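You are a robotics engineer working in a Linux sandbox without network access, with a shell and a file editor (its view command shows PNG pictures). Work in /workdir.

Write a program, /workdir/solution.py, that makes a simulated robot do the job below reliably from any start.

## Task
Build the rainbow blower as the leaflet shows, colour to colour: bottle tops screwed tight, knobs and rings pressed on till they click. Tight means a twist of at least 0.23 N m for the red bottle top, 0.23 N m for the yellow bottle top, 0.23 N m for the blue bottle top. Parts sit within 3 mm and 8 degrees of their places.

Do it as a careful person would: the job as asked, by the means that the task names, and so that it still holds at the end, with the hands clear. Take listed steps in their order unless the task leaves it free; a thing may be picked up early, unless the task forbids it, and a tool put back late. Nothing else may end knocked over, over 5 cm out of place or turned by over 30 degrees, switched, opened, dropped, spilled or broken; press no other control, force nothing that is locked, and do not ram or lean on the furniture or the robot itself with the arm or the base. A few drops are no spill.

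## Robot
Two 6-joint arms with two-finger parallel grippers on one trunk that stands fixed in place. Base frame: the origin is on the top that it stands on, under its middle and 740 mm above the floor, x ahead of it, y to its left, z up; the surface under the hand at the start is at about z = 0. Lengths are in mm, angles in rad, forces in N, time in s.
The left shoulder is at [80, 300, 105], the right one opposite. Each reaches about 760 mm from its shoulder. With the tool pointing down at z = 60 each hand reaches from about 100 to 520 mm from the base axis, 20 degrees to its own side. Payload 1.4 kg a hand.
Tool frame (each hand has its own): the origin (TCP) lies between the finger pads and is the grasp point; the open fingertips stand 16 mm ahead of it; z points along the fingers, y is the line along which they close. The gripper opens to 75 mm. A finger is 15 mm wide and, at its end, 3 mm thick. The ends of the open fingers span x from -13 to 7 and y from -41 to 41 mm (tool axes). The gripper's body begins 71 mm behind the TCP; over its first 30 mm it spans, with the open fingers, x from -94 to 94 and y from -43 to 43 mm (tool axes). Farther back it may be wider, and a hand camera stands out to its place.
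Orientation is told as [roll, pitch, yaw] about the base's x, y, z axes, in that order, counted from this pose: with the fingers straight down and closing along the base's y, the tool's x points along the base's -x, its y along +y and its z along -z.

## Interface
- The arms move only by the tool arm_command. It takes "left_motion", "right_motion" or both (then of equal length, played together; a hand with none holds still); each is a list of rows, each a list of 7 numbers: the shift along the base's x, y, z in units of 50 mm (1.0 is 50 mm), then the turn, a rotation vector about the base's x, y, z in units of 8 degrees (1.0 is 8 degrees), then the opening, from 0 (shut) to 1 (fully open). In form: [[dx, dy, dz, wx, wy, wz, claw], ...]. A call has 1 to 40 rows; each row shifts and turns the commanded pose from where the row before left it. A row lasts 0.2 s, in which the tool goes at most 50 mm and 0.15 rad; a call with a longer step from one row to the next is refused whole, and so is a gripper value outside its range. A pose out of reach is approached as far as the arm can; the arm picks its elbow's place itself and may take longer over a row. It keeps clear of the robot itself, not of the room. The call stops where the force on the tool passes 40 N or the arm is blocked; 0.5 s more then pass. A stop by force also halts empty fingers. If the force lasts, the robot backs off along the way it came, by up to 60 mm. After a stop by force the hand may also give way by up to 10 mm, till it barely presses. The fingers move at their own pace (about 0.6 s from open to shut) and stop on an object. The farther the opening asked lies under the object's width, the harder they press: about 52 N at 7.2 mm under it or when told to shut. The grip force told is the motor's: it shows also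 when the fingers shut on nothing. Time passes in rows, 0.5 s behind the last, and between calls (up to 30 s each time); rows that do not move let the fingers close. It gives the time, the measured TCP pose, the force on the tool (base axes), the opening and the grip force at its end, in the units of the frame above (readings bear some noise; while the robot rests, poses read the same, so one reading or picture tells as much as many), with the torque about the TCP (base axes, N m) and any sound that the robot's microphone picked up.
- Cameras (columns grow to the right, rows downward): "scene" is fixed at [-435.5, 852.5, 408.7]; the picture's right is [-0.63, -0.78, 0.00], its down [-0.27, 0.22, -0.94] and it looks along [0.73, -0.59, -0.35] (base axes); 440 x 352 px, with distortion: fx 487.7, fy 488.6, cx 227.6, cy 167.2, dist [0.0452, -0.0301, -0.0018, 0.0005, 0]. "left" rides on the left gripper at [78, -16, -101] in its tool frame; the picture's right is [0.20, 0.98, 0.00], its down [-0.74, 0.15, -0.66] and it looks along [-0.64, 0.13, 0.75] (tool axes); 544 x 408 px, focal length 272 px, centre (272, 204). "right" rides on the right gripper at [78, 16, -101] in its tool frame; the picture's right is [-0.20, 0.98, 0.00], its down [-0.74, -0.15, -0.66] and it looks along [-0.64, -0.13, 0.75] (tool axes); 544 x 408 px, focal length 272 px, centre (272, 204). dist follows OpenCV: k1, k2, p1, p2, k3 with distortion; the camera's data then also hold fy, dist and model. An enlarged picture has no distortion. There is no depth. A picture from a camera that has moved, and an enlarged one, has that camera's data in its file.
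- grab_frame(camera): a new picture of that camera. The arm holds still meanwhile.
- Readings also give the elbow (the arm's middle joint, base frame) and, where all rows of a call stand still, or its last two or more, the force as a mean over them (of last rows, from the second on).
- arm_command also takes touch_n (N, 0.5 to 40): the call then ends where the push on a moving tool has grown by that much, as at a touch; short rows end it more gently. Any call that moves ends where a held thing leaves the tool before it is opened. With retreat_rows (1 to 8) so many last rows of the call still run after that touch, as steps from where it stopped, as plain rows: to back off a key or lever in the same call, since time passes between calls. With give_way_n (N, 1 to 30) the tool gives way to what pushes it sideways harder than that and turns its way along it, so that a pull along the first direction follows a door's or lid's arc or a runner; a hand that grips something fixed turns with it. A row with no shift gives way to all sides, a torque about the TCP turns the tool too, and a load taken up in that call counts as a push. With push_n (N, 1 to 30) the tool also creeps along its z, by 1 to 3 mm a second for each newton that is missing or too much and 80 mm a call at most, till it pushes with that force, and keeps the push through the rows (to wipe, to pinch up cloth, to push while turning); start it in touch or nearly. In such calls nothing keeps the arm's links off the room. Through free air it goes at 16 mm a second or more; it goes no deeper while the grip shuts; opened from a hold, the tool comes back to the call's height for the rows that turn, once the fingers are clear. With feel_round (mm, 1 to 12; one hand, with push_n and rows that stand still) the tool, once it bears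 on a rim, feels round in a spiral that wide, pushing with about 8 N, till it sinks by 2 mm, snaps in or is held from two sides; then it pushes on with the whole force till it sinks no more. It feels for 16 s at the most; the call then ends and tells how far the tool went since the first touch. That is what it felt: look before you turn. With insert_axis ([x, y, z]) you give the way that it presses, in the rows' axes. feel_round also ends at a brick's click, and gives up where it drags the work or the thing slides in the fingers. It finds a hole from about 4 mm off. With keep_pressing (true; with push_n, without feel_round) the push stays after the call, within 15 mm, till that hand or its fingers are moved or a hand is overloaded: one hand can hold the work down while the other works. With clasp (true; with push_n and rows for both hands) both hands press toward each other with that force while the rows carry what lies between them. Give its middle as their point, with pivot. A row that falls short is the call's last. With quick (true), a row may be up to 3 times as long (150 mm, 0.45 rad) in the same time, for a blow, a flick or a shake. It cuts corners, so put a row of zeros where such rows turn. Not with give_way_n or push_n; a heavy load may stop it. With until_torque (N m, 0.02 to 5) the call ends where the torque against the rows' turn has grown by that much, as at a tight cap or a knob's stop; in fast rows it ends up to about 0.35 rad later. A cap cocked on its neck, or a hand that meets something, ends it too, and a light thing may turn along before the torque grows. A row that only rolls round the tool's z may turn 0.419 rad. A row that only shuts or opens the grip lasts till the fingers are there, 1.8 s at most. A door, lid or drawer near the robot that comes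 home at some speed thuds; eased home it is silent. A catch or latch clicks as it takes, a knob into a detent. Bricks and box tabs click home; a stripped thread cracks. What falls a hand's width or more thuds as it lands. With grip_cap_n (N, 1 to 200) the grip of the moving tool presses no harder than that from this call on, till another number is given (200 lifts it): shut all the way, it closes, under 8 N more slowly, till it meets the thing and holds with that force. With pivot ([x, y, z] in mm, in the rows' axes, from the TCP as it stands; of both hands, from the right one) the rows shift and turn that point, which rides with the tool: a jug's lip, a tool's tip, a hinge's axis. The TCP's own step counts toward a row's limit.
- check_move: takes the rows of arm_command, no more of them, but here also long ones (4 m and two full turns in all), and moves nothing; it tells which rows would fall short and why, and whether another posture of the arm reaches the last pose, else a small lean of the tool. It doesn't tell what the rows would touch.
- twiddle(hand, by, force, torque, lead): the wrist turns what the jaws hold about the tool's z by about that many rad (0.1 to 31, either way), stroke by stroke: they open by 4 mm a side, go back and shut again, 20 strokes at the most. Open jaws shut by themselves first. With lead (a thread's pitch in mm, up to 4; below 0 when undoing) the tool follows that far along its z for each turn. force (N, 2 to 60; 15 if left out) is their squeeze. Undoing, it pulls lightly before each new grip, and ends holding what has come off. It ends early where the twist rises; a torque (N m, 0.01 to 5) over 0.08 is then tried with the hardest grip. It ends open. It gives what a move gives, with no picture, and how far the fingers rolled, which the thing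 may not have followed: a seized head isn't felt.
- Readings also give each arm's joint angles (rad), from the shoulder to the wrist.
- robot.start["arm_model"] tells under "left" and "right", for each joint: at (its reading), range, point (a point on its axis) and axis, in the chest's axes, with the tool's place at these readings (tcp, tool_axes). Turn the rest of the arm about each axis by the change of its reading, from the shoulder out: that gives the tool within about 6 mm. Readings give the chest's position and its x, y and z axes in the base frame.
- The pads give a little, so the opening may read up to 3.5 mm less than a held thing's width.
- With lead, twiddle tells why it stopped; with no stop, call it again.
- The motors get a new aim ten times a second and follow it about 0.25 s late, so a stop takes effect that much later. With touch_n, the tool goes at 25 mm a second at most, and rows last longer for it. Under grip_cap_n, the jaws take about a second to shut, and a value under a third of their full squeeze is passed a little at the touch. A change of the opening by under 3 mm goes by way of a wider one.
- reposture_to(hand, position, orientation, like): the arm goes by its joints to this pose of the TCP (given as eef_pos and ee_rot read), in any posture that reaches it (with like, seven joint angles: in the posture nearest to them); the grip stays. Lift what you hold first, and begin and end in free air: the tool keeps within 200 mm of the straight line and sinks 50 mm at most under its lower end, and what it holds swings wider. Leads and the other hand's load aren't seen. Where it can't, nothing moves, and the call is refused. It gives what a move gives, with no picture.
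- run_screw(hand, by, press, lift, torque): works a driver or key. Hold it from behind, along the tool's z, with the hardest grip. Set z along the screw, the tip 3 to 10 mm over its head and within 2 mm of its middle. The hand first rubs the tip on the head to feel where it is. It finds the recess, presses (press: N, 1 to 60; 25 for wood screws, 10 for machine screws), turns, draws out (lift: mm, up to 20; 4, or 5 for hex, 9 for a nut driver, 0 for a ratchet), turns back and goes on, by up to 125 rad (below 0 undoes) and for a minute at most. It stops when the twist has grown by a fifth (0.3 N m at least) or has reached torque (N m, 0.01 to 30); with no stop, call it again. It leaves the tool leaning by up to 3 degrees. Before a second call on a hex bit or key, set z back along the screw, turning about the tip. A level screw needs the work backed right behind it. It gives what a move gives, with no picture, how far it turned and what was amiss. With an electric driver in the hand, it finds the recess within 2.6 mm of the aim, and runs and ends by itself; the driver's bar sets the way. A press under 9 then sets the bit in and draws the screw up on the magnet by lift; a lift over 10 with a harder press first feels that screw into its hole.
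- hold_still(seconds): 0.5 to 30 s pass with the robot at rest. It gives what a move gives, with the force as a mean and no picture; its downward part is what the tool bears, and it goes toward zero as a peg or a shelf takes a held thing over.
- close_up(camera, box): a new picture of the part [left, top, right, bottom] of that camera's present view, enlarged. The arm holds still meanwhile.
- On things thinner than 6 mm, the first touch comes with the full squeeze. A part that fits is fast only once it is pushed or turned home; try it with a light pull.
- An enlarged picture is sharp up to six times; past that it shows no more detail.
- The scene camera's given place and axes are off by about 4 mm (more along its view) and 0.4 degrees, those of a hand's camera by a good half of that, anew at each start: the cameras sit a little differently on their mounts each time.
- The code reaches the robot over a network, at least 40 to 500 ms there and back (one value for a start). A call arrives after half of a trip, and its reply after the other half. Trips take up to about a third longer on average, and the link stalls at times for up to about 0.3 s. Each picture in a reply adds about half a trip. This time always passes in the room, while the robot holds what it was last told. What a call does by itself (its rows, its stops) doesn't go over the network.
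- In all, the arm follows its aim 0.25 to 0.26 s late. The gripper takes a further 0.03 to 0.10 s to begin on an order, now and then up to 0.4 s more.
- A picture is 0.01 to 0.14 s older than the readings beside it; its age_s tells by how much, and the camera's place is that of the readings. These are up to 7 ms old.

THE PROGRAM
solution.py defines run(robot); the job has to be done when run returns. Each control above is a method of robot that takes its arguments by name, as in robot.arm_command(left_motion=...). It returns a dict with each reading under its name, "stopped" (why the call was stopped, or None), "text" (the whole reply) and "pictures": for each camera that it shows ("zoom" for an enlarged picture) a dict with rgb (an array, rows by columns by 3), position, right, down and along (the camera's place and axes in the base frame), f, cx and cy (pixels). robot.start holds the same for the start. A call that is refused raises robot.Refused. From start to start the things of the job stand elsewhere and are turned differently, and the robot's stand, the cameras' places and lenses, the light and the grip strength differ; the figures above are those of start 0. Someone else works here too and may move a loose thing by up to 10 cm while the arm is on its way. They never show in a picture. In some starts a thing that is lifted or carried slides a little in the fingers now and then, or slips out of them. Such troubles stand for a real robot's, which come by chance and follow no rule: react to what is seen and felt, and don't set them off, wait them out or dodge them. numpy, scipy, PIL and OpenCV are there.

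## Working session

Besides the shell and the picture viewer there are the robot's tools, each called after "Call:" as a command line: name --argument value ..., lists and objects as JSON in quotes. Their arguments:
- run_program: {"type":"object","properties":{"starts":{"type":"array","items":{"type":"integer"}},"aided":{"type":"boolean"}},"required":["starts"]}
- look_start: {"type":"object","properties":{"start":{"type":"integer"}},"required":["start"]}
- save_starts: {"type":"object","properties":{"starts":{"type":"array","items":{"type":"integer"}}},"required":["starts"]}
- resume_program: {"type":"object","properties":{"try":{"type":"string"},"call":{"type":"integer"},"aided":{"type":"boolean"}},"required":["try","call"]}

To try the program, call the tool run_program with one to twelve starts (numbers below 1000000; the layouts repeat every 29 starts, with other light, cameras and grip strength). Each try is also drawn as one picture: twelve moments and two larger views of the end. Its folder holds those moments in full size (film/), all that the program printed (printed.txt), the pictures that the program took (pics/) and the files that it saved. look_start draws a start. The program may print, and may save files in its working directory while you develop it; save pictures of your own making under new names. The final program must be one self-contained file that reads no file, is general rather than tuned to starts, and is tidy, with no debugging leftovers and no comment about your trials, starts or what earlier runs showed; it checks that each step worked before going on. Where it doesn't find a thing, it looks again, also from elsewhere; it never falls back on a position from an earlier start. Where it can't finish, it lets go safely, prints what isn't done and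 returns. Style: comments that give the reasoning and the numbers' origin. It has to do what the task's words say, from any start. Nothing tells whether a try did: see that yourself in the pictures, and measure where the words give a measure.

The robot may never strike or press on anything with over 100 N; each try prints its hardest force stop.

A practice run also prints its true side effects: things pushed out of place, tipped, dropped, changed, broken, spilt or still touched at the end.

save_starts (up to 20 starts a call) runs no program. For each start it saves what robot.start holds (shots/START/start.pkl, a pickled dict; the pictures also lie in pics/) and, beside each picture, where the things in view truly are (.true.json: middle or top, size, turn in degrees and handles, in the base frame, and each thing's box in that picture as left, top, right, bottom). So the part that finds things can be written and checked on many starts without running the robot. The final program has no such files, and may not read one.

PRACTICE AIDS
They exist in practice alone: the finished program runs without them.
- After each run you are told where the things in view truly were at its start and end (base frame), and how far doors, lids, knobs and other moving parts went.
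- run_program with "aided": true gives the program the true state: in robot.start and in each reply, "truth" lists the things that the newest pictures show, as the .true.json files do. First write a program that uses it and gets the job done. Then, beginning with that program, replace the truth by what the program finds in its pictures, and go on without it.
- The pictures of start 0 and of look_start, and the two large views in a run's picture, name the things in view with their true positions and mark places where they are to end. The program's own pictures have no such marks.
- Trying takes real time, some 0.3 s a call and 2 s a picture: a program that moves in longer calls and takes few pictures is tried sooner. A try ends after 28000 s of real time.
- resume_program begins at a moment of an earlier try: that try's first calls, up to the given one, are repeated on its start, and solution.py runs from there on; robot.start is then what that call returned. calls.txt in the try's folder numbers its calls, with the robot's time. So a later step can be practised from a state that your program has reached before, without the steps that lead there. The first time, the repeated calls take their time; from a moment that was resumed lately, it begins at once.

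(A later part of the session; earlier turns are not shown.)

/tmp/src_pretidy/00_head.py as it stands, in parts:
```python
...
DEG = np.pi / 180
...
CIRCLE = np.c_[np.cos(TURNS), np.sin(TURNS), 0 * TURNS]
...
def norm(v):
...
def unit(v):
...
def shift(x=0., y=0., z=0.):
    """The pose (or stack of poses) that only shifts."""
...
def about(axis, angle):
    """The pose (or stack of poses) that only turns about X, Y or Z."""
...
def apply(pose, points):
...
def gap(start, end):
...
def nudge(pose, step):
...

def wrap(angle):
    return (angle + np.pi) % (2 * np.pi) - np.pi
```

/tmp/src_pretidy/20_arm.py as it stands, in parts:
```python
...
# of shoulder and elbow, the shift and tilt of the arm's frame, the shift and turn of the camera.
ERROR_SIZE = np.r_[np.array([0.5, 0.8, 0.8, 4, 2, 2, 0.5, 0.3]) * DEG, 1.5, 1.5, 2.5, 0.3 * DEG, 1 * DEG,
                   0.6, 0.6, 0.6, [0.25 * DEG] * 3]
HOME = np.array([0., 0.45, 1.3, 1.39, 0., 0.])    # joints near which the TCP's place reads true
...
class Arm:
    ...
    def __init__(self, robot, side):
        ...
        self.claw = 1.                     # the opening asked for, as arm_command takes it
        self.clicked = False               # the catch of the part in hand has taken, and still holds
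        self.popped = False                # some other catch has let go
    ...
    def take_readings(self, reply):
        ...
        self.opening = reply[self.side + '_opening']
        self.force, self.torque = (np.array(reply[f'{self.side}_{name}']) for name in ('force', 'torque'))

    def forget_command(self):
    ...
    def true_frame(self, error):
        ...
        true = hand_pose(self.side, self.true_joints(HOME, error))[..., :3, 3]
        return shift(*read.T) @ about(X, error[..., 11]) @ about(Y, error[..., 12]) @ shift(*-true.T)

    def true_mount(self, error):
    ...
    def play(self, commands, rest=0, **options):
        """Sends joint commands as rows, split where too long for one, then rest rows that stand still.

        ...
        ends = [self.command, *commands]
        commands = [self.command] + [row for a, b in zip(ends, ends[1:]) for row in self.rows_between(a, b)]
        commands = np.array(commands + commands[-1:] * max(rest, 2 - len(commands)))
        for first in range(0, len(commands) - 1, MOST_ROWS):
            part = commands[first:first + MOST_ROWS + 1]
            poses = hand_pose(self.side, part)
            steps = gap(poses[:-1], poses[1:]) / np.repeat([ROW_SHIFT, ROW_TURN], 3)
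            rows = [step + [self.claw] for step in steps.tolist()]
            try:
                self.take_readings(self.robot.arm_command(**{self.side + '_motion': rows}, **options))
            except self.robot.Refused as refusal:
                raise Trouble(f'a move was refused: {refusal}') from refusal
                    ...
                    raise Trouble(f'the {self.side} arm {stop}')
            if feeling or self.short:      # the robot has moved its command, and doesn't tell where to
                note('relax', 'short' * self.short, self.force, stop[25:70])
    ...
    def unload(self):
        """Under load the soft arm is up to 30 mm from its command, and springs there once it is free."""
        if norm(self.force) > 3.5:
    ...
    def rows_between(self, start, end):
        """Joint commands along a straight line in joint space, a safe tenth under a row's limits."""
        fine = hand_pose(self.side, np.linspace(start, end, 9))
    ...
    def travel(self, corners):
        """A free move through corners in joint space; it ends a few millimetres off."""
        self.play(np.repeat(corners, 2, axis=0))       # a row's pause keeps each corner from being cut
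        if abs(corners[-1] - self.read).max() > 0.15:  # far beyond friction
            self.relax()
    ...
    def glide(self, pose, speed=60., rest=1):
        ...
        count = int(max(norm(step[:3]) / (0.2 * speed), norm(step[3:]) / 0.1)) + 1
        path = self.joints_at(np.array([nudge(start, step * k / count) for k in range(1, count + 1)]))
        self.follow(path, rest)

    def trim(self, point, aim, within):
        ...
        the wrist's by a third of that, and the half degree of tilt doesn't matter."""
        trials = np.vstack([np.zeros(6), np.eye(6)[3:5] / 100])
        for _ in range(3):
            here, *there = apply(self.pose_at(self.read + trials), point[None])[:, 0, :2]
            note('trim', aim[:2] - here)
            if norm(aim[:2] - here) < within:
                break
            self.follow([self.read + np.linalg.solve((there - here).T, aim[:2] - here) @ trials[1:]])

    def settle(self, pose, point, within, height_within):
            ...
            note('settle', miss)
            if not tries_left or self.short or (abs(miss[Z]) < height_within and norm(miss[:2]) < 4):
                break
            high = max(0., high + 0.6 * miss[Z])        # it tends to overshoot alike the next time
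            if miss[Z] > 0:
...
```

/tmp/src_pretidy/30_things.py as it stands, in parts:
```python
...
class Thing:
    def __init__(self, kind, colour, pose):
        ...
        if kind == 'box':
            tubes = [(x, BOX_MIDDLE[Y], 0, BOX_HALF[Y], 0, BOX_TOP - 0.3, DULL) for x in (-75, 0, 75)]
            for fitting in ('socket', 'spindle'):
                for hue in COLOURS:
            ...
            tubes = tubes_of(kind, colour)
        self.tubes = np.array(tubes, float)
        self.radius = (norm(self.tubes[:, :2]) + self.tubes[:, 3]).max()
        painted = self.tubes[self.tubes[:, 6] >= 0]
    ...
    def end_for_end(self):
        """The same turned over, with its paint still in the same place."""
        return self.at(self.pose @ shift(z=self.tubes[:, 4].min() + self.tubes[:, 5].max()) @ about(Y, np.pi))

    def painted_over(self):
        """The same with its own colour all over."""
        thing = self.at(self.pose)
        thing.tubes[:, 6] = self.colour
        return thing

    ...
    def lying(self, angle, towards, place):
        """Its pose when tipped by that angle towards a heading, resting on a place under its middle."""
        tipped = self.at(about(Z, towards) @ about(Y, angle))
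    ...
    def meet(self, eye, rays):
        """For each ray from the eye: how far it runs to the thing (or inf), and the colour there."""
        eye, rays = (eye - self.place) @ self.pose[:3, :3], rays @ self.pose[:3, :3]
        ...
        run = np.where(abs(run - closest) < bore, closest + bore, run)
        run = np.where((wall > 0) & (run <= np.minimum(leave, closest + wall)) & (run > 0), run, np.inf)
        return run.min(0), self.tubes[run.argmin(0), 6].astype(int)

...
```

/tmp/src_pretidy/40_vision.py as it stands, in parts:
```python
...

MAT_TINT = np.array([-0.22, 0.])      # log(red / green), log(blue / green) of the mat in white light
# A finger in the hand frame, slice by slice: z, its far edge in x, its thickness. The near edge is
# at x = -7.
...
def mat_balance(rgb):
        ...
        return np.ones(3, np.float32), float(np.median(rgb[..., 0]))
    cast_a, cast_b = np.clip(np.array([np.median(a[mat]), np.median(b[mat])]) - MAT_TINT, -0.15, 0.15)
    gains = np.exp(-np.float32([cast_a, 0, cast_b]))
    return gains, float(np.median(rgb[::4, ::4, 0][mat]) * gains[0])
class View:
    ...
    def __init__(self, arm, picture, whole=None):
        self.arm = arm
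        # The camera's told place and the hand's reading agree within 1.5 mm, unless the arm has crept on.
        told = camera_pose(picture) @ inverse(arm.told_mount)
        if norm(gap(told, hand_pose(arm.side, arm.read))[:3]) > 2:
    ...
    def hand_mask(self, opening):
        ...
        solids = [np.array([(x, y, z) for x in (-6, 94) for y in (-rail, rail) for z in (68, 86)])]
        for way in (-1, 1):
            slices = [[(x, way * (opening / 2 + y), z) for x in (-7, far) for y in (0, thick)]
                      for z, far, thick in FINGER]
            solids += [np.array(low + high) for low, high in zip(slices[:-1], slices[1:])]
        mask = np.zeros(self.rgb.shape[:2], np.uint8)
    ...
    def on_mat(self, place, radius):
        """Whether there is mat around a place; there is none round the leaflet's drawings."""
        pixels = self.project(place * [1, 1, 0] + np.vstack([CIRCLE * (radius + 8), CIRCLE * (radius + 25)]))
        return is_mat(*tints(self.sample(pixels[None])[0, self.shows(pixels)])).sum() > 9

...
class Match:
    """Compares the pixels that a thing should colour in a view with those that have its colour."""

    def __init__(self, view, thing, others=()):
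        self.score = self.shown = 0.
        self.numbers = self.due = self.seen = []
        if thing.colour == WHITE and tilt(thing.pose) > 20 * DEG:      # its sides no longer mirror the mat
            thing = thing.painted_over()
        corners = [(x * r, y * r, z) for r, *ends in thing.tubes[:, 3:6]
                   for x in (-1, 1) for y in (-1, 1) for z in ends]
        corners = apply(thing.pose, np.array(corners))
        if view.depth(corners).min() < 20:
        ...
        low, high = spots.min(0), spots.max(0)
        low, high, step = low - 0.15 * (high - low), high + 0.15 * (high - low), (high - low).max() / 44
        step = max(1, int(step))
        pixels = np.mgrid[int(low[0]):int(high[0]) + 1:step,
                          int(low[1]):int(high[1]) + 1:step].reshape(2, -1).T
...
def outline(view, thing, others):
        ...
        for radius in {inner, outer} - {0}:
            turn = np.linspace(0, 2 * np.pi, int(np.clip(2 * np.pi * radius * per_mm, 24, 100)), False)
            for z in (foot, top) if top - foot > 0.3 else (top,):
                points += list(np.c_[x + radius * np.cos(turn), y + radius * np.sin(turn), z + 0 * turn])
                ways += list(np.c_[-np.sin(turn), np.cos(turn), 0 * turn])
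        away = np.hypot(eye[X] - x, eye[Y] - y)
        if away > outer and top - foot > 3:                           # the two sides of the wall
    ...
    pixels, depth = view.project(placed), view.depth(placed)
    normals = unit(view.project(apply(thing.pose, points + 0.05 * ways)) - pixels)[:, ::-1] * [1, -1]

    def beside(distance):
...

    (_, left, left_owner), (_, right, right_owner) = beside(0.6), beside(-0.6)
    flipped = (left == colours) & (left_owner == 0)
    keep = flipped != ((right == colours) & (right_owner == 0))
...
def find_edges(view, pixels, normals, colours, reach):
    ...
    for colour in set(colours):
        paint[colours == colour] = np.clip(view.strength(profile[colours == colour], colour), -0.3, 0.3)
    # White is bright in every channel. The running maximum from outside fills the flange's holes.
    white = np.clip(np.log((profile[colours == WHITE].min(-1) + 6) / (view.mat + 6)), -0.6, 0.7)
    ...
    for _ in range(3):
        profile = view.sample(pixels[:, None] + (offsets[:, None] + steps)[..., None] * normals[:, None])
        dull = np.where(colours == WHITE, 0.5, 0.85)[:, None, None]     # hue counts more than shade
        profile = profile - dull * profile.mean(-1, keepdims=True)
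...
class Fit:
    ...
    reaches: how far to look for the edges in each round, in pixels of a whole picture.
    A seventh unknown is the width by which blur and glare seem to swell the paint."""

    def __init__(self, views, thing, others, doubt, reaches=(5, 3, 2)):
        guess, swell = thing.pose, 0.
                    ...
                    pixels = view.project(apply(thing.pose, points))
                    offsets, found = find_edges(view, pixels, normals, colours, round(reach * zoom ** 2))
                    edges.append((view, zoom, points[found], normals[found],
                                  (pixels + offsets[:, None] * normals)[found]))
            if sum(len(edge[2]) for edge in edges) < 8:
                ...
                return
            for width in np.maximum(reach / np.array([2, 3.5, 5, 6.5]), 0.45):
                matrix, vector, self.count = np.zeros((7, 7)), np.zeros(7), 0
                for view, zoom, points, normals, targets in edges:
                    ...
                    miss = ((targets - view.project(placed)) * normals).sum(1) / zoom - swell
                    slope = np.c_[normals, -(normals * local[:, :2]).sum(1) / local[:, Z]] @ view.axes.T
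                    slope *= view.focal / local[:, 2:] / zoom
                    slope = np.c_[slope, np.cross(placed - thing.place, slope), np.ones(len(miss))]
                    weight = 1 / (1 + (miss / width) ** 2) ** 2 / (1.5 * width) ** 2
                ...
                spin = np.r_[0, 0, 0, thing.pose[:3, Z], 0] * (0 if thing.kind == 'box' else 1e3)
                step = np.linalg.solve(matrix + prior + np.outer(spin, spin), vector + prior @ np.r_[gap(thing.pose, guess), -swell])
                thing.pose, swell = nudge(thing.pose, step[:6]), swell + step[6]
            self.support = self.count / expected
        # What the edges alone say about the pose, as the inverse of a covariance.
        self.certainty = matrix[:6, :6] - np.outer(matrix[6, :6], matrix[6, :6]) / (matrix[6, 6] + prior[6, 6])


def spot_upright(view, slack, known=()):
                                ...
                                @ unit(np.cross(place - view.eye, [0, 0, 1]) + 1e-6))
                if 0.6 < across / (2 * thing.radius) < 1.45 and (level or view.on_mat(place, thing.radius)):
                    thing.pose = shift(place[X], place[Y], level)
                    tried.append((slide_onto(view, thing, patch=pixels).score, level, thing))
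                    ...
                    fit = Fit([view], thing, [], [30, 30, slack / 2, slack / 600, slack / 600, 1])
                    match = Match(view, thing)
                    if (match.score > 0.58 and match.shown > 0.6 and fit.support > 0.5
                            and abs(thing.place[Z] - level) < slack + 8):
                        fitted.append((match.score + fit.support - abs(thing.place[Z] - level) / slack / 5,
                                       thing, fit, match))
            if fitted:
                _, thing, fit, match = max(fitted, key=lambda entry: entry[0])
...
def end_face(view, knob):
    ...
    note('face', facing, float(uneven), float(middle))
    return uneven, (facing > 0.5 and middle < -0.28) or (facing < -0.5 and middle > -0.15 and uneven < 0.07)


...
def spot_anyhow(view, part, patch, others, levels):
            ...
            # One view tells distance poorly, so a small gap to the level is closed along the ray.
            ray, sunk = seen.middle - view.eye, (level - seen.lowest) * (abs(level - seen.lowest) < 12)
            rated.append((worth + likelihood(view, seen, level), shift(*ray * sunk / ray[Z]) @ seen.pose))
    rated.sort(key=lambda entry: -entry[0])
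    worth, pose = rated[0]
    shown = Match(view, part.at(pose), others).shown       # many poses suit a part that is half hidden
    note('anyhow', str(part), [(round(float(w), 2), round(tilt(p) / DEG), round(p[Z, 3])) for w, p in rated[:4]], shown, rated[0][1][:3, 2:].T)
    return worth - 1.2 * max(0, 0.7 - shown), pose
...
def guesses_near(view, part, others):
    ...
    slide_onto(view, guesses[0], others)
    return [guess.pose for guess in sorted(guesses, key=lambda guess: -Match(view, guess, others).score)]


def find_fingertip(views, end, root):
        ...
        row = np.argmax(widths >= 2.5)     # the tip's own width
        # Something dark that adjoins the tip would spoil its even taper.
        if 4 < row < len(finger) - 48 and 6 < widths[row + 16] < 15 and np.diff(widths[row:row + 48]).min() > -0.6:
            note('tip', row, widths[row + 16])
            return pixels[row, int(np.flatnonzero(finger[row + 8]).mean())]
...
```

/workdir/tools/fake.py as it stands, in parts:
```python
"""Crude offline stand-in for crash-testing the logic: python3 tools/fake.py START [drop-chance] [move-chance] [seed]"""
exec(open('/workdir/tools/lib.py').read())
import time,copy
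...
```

```bash
cd /workdir && python3 - <<'E'
exec(open('tools/sub.py').read())
sub('src/00_head.py', '''def wrap(angle):
    return (angle + np.pi) % (2 * np.pi) - np.pi


''', '')
open('tools/lib.py','a').write('def wrap(angle): return (angle + np.pi) % (2 * np.pi) - np.pi\n')

sub('src/20_arm.py',
'''ERROR_SIZE = np.r_[np.array([0.5, 0.8, 0.8, 4, 2, 2, 0.5, 0.3]) * DEG, 1.5, 1.5, 2.5, 0.3 * DEG, 1 * DEG,
                   0.6, 0.6, 0.6, [0.25 * DEG] * 3]''',
'''ERROR_SIZE = np.r_[np.array([0.5, 0.8, 0.8, 4, 2, 2, 0.5, 0.3]) * DEG,
                   1.5, 1.5, 2.5, 0.3 * DEG, 1 * DEG, 0.6, 0.6, 0.6, [0.25 * DEG] * 3]''',
"# the catch of the part in hand has taken, and still holds", "# the held part's catch has taken, and still holds",
'''        self.force, self.torque = (np.array(reply[f'{self.side}_{name}']) for name in ('force', 'torque'))
''', '''        self.force = np.array(reply[self.side + '_force'])
        self.torque = np.array(reply[self.side + '_torque'])
''',
'''        return shift(*read.T) @ about(X, error[..., 11]) @ about(Y, error[..., 12]) @ shift(*-true.T)
''', '''        return (shift(*read.T) @ about(X, error[..., 11]) @ about(Y, error[..., 12])
                @ shift(*-true.T))
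''',
'''"""Sends joint commands as rows, split where too long for one, then rest rows that stand still.''',
'''"""Sends joint commands as rows, split where too long for one, then rest rows in place.''',
'''        commands = [self.command] + [row for a, b in zip(ends, ends[1:]) for row in self.rows_between(a, b)]
''', '''        commands = [self.command]
        for start, end in zip(ends, ends[1:]):
            commands += self.rows_between(start, end)
''',
'''            rows = [step + [self.claw] for step in steps.tolist()]
            try:
                self.take_readings(self.robot.arm_command(**{self.side + '_motion': rows}, **options))
''', '''            motion = {self.side + '_motion': [step + [self.claw] for step in steps.tolist()]}
            try:
                self.take_readings(self.robot.arm_command(**motion, **options))
''',
"# the robot has moved its command, and doesn't tell where to", "# the robot has moved its command, who knows where to".replace('who knows where to', 'by an untold way'),
'''"""Under load the soft arm is up to 30 mm from its command, and springs there once it is free."""''',
'''"""Under load the soft arm is up to 30 mm from its command, and springs there once free."""''',
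'''"""Joint commands along a straight line in joint space, a safe tenth under a row's limits."""''',
'''"""Joint commands along a straight line in joint space, a tenth under a row's limits."""''',
'''        self.play(np.repeat(corners, 2, axis=0))       # a row's pause keeps each corner from being cut
''', '''        self.play(np.repeat(corners, 2, axis=0))       # a row's pause keeps a corner from being cut
''',
'''        path = self.joints_at(np.array([nudge(start, step * k / count) for k in range(1, count + 1)]))
        self.follow(path, rest)
''', '''        poses = np.array([nudge(start, step * k / count) for k in range(1, count + 1)])
        self.follow(self.joints_at(poses), rest)
''',
'''        trials = np.vstack([np.zeros(6), np.eye(6)[3:5] / 100])
        for _ in range(3):
            here, *there = apply(self.pose_at(self.read + trials), point[None])[:, 0, :2]
''', '''        probes = np.vstack([np.zeros(6), np.eye(6)[3:5] / 100])
        for _ in range(3):
            here, *there = apply(self.pose_at(self.read + probes), point[None])[:, 0, :2]
''',
'''            self.follow([self.read + np.linalg.solve((there - here).T, aim[:2] - here) @ trials[1:]])
''', '''            shares = np.linalg.solve((there - here).T, aim[:2] - here)
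            self.follow([self.read + shares @ probes[1:]])
''',
'''            if not tries_left or self.short or (abs(miss[Z]) < height_within and norm(miss[:2]) < 4):
                break
''', '''            near = abs(miss[Z]) < height_within and norm(miss[:2]) < 4     # the rest can be trimmed
            if near or self.short or not tries_left:
                break
''')

sub('src/30_things.py',
'''            tubes = [(x, BOX_MIDDLE[Y], 0, BOX_HALF[Y], 0, BOX_TOP - 0.3, DULL) for x in (-75, 0, 75)]
''', '''            # The body only has to hide what is behind it, so three drums will do for it.
            tubes = [(x, BOX_MIDDLE[Y], 0, BOX_HALF[Y], 0, BOX_TOP - 0.3, DULL)
                     for x in (-75, 0, 75)]
''',
'''        return self.at(self.pose @ shift(z=self.tubes[:, 4].min() + self.tubes[:, 5].max()) @ about(Y, np.pi))
''', '''        foot, top = self.tubes[:, 4].min(), self.tubes[:, 5].max()
        return self.at(self.pose @ shift(z=foot + top) @ about(Y, np.pi))
''',
'''        thing = self.at(self.pose)
        thing.tubes = self.tubes[self.tubes[:, 6] != DULL] + margin * np.array([0, 0, -1, 1, -1, 1, 0])
''', '''        thing, painted = self.at(self.pose), self.tubes[self.tubes[:, 6] != DULL]
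        thing.tubes = painted + margin * np.array([0, 0, -1, 1, -1, 1, 0])
''',
'''"""Its pose when tipped by that angle towards a heading, resting on a place under its middle."""''',
'''"""Its pose when tipped by an angle towards a heading, with its middle over a place."""''',
'''"""For each ray from the eye: how far it runs to the thing (or inf), and the colour there."""''',
'''"""For each ray from the eye: its run to the thing (or inf), and the colour there."""''',
'''        run = np.where((wall > 0) & (run <= np.minimum(leave, closest + wall)) & (run > 0), run, np.inf)
''', '''        hit = (wall > 0) & (run > 0) & (run <= np.minimum(leave, closest + wall))
        run = np.where(hit, run, np.inf)
''',
'''        self.tubes = np.array(tubes, float)
''', '''        self.tubes = np.array(tubes, float)            # columns: x, y, then as in SHAPES
''')

sub('src/40_vision.py',
'''MAT_TINT = np.array([-0.22, 0.])      # log(red / green), log(blue / green) of the mat in white light
''', '''MAT_TINT = np.array([-0.22, 0.])      # its log(red / green) and log(blue / green) in white light
''',
'''    cast_a, cast_b = np.clip(np.array([np.median(a[mat]), np.median(b[mat])]) - MAT_TINT, -0.15, 0.15)
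''', '''    cast_a, cast_b = np.clip([np.median(a[mat]), np.median(b[mat])] - MAT_TINT, -0.15, 0.15)
''',
'''        # The camera's told place and the hand's reading agree within 1.5 mm, unless the arm has crept on.
''', '''        # The camera's told place and the last reading agree within 1.5 mm, unless the arm crept on.
''',
'''        pixels = self.project(place * [1, 1, 0] + np.vstack([CIRCLE * (radius + 8), CIRCLE * (radius + 25)]))
''', '''        around = np.vstack([CIRCLE * (radius + 8), CIRCLE * (radius + 25)])
        pixels = self.project(place * [1, 1, 0] + around)
''',
'''    """Compares the pixels that a thing should colour in a view with those that have its colour."""

    def __init__(self, view, thing, others=()):
        self.score = self.shown = 0.
        self.numbers = self.due = self.seen = []
        if thing.colour == WHITE and tilt(thing.pose) > 20 * DEG:      # its sides no longer mirror the mat
            thing = thing.painted_over()
''', '''    """Compares the pixels that a thing should colour in a view with those that have its colour.

    score: their overlap, from 0 to 1. shown: the share of its paint that nothing hides."""

    def __init__(self, view, thing, others=()):
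        self.score = self.shown = 0.
        self.numbers = self.due = self.seen = []
        if thing.colour == WHITE and tilt(thing.pose) > 20 * DEG:
            thing = thing.painted_over()   # its sides no longer mirror the mat
''',
'''        low, high, step = low - 0.15 * (high - low), high + 0.15 * (high - low), (high - low).max() / 44
        step = max(1, int(step))
''', '''        step = max(1, int((high - low).max() / 44))        # some 3000 samples are plenty
        low, high = low - 0.15 * (high - low), high + 0.15 * (high - low)
''',
'''            turn = np.linspace(0, 2 * np.pi, int(np.clip(2 * np.pi * radius * per_mm, 24, 100)), False)
            for z in (foot, top) if top - foot > 0.3 else (top,):
                points += list(np.c_[x + radius * np.cos(turn), y + radius * np.sin(turn), z + 0 * turn])
                ways += list(np.c_[-np.sin(turn), np.cos(turn), 0 * turn])
''', '''            count = int(np.clip(2 * np.pi * radius * per_mm, 24, 100))
            turn = np.linspace(0, 2 * np.pi, count, endpoint=False)
            for z in (foot, top) if top - foot > 0.3 else (top,):     # the rims
                points += list([x, y, z] + radius * np.c_[np.cos(turn), np.sin(turn), 0 * turn])
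                ways += list(np.c_[-np.sin(turn), np.cos(turn), 0 * turn])
''',
'''            for way in (-1, 1):
                turn = np.arctan2(eye[Y] - y, eye[X] - x) + way * np.arccos(outer / away)
                for z in np.linspace(foot, top, int(np.clip((top - foot) * per_mm / 2, 2, 16)) + 2)[1:-1]:
''', '''            count = int(np.clip((top - foot) * per_mm / 2, 2, 16))
            for way in (-1, 1):
                turn = np.arctan2(eye[Y] - y, eye[X] - x) + way * np.arccos(outer / away)
                for z in np.linspace(foot, top, count + 2)[1:-1]:
''',
'''    normals = unit(view.project(apply(thing.pose, points + 0.05 * ways)) - pixels)[:, ::-1] * [1, -1]
''', '''    tangents = unit(view.project(apply(thing.pose, points + 0.05 * ways)) - pixels)
    normals = tangents[:, ::-1] * [1, -1]
''',
'''    (_, left, left_owner), (_, right, right_owner) = beside(0.6), beside(-0.6)
''', '''    # A point counts if its paint lies on one side only, in a strip wide enough to show past the
    # blur, and if what lies on the other side is of another colour and not in front of it.
    (_, left, left_owner), (_, right, right_owner) = beside(0.6), beside(-0.6)
''',
'''        paint[colours == colour] = np.clip(view.strength(profile[colours == colour], colour), -0.3, 0.3)
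''', '''        these = colours == colour
        paint[these] = np.clip(view.strength(profile[these], colour), -0.3, 0.3)
''',
'''        profile = view.sample(pixels[:, None] + (offsets[:, None] + steps)[..., None] * normals[:, None])
''', '''        along = (offsets[:, None] + steps)[..., None] * normals[:, None]
        profile = view.sample(pixels[:, None] + along)
''',
'''    A seventh unknown is the width by which blur and glare seem to swell the paint."""
''', '''    A seventh unknown is the width by which blur and glare seem to swell the paint.
    Afterwards count tells how many points lie on an edge, and support what share of all."""
''',
'''                    offsets, found = find_edges(view, pixels, normals, colours, round(reach * zoom ** 2))
''', '''                    offsets, found = find_edges(view, pixels, normals, colours,
                                                round(reach * zoom ** 2))
''',
'''            for width in np.maximum(reach / np.array([2, 3.5, 5, 6.5]), 0.45):
''', '''            # Least squares in which false edges count ever less, down to half a pixel's width.
            for width in np.maximum(reach / np.array([2, 3.5, 5, 6.5]), 0.45):
''',
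'''                    slope = np.c_[normals, -(normals * local[:, :2]).sum(1) / local[:, Z]] @ view.axes.T
                    slope *= view.focal / local[:, 2:] / zoom
''', '''                    slope = np.c_[normals, -(normals * local[:, :2]).sum(1) / local[:, Z]]
                    slope = slope @ view.axes.T * (view.focal / local[:, 2:] / zoom)
''',
'''                step = np.linalg.solve(matrix + prior + np.outer(spin, spin), vector + prior @ np.r_[gap(thing.pose, guess), -swell])
''', '''                step = np.linalg.solve(matrix + prior + np.outer(spin, spin),
                                       vector + prior @ np.r_[gap(thing.pose, guess), -swell])
''',
'''        self.certainty = matrix[:6, :6] - np.outer(matrix[6, :6], matrix[6, :6]) / (matrix[6, 6] + prior[6, 6])
''', '''        shared = matrix[6, :6]
        self.certainty = matrix[:6, :6] - np.outer(shared, shared) / (matrix[6, 6] + prior[6, 6])
''',
'''                if 0.6 < across / (2 * thing.radius) < 1.45 and (level or view.on_mat(place, thing.radius)):
''', '''                if (0.6 < across / (2 * thing.radius) < 1.45
                        and (level or view.on_mat(place, thing.radius))):
''',
'''                    match = Match(view, thing)
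                    if (match.score > 0.58 and match.shown > 0.6 and fit.support > 0.5
                            and abs(thing.place[Z] - level) < slack + 8):
                        fitted.append((match.score + fit.support - abs(thing.place[Z] - level) / slack / 5,
                                       thing, fit, match))
''', '''                    match, off_level = Match(view, thing), abs(thing.place[Z] - level)
                    # The holder lifts a bottle top by 6 mm, hence the 8 on top of the slack.
                    if (match.score > 0.58 and match.shown > 0.6 and fit.support > 0.5
                            and off_level < slack + 8):
                        merit = match.score + fit.support - off_level / slack / 5
                        fitted.append((merit, thing, fit, match))
''',
'''    return uneven, (facing > 0.5 and middle < -0.28) or (facing < -0.5 and middle > -0.15 and uneven < 0.07)
''', '''    bore, lid = middle < -0.28, middle > -0.15 and uneven < 0.07
    return uneven, (bore and facing > 0.5) or (lid and facing < -0.5)
''',
'''            ray, sunk = seen.middle - view.eye, (level - seen.lowest) * (abs(level - seen.lowest) < 12)
            rated.append((worth + likelihood(view, seen, level), shift(*ray * sunk / ray[Z]) @ seen.pose))
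''', '''            ray, sunk = seen.middle - view.eye, level - seen.lowest
            resting = shift(*ray * sunk / ray[Z]) @ seen.pose if abs(sunk) < 12 else seen.pose
            rated.append((worth + likelihood(view, seen, level), resting))
''',
'''    shown = Match(view, part.at(pose), others).shown       # many poses suit a part that is half hidden
''', '''    shown = Match(view, part.at(pose), others).shown       # many poses suit a half-hidden part
''',
'''    return [guess.pose for guess in sorted(guesses, key=lambda guess: -Match(view, guess, others).score)]
''', '''    guesses.sort(key=lambda guess: -Match(view, guess, others).score)
    return [guess.pose for guess in guesses]
''',
'''        if 4 < row < len(finger) - 48 and 6 < widths[row + 16] < 15 and np.diff(widths[row:row + 48]).min() > -0.6:
''', '''        if (4 < row < len(finger) - 48 and 6 < widths[row + 16] < 15
                and np.diff(widths[row:row + 48]).min() > -0.6):
''',
'''        # Something dark that adjoins the tip would spoil its even taper.
''', '''        # Four pixels down it is about ten wide; something dark next to it would spoil that taper.
''')
E
awk 'length>100 {print FILENAME":"FNR": "$0}' src/[0-4]*.py | grep -v 'note(' | sed 's/^src\///'; awk 'length>100 {print FILENAME":"FNR}' src/[5-7]*.py | wc -l
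```

```text
92
```

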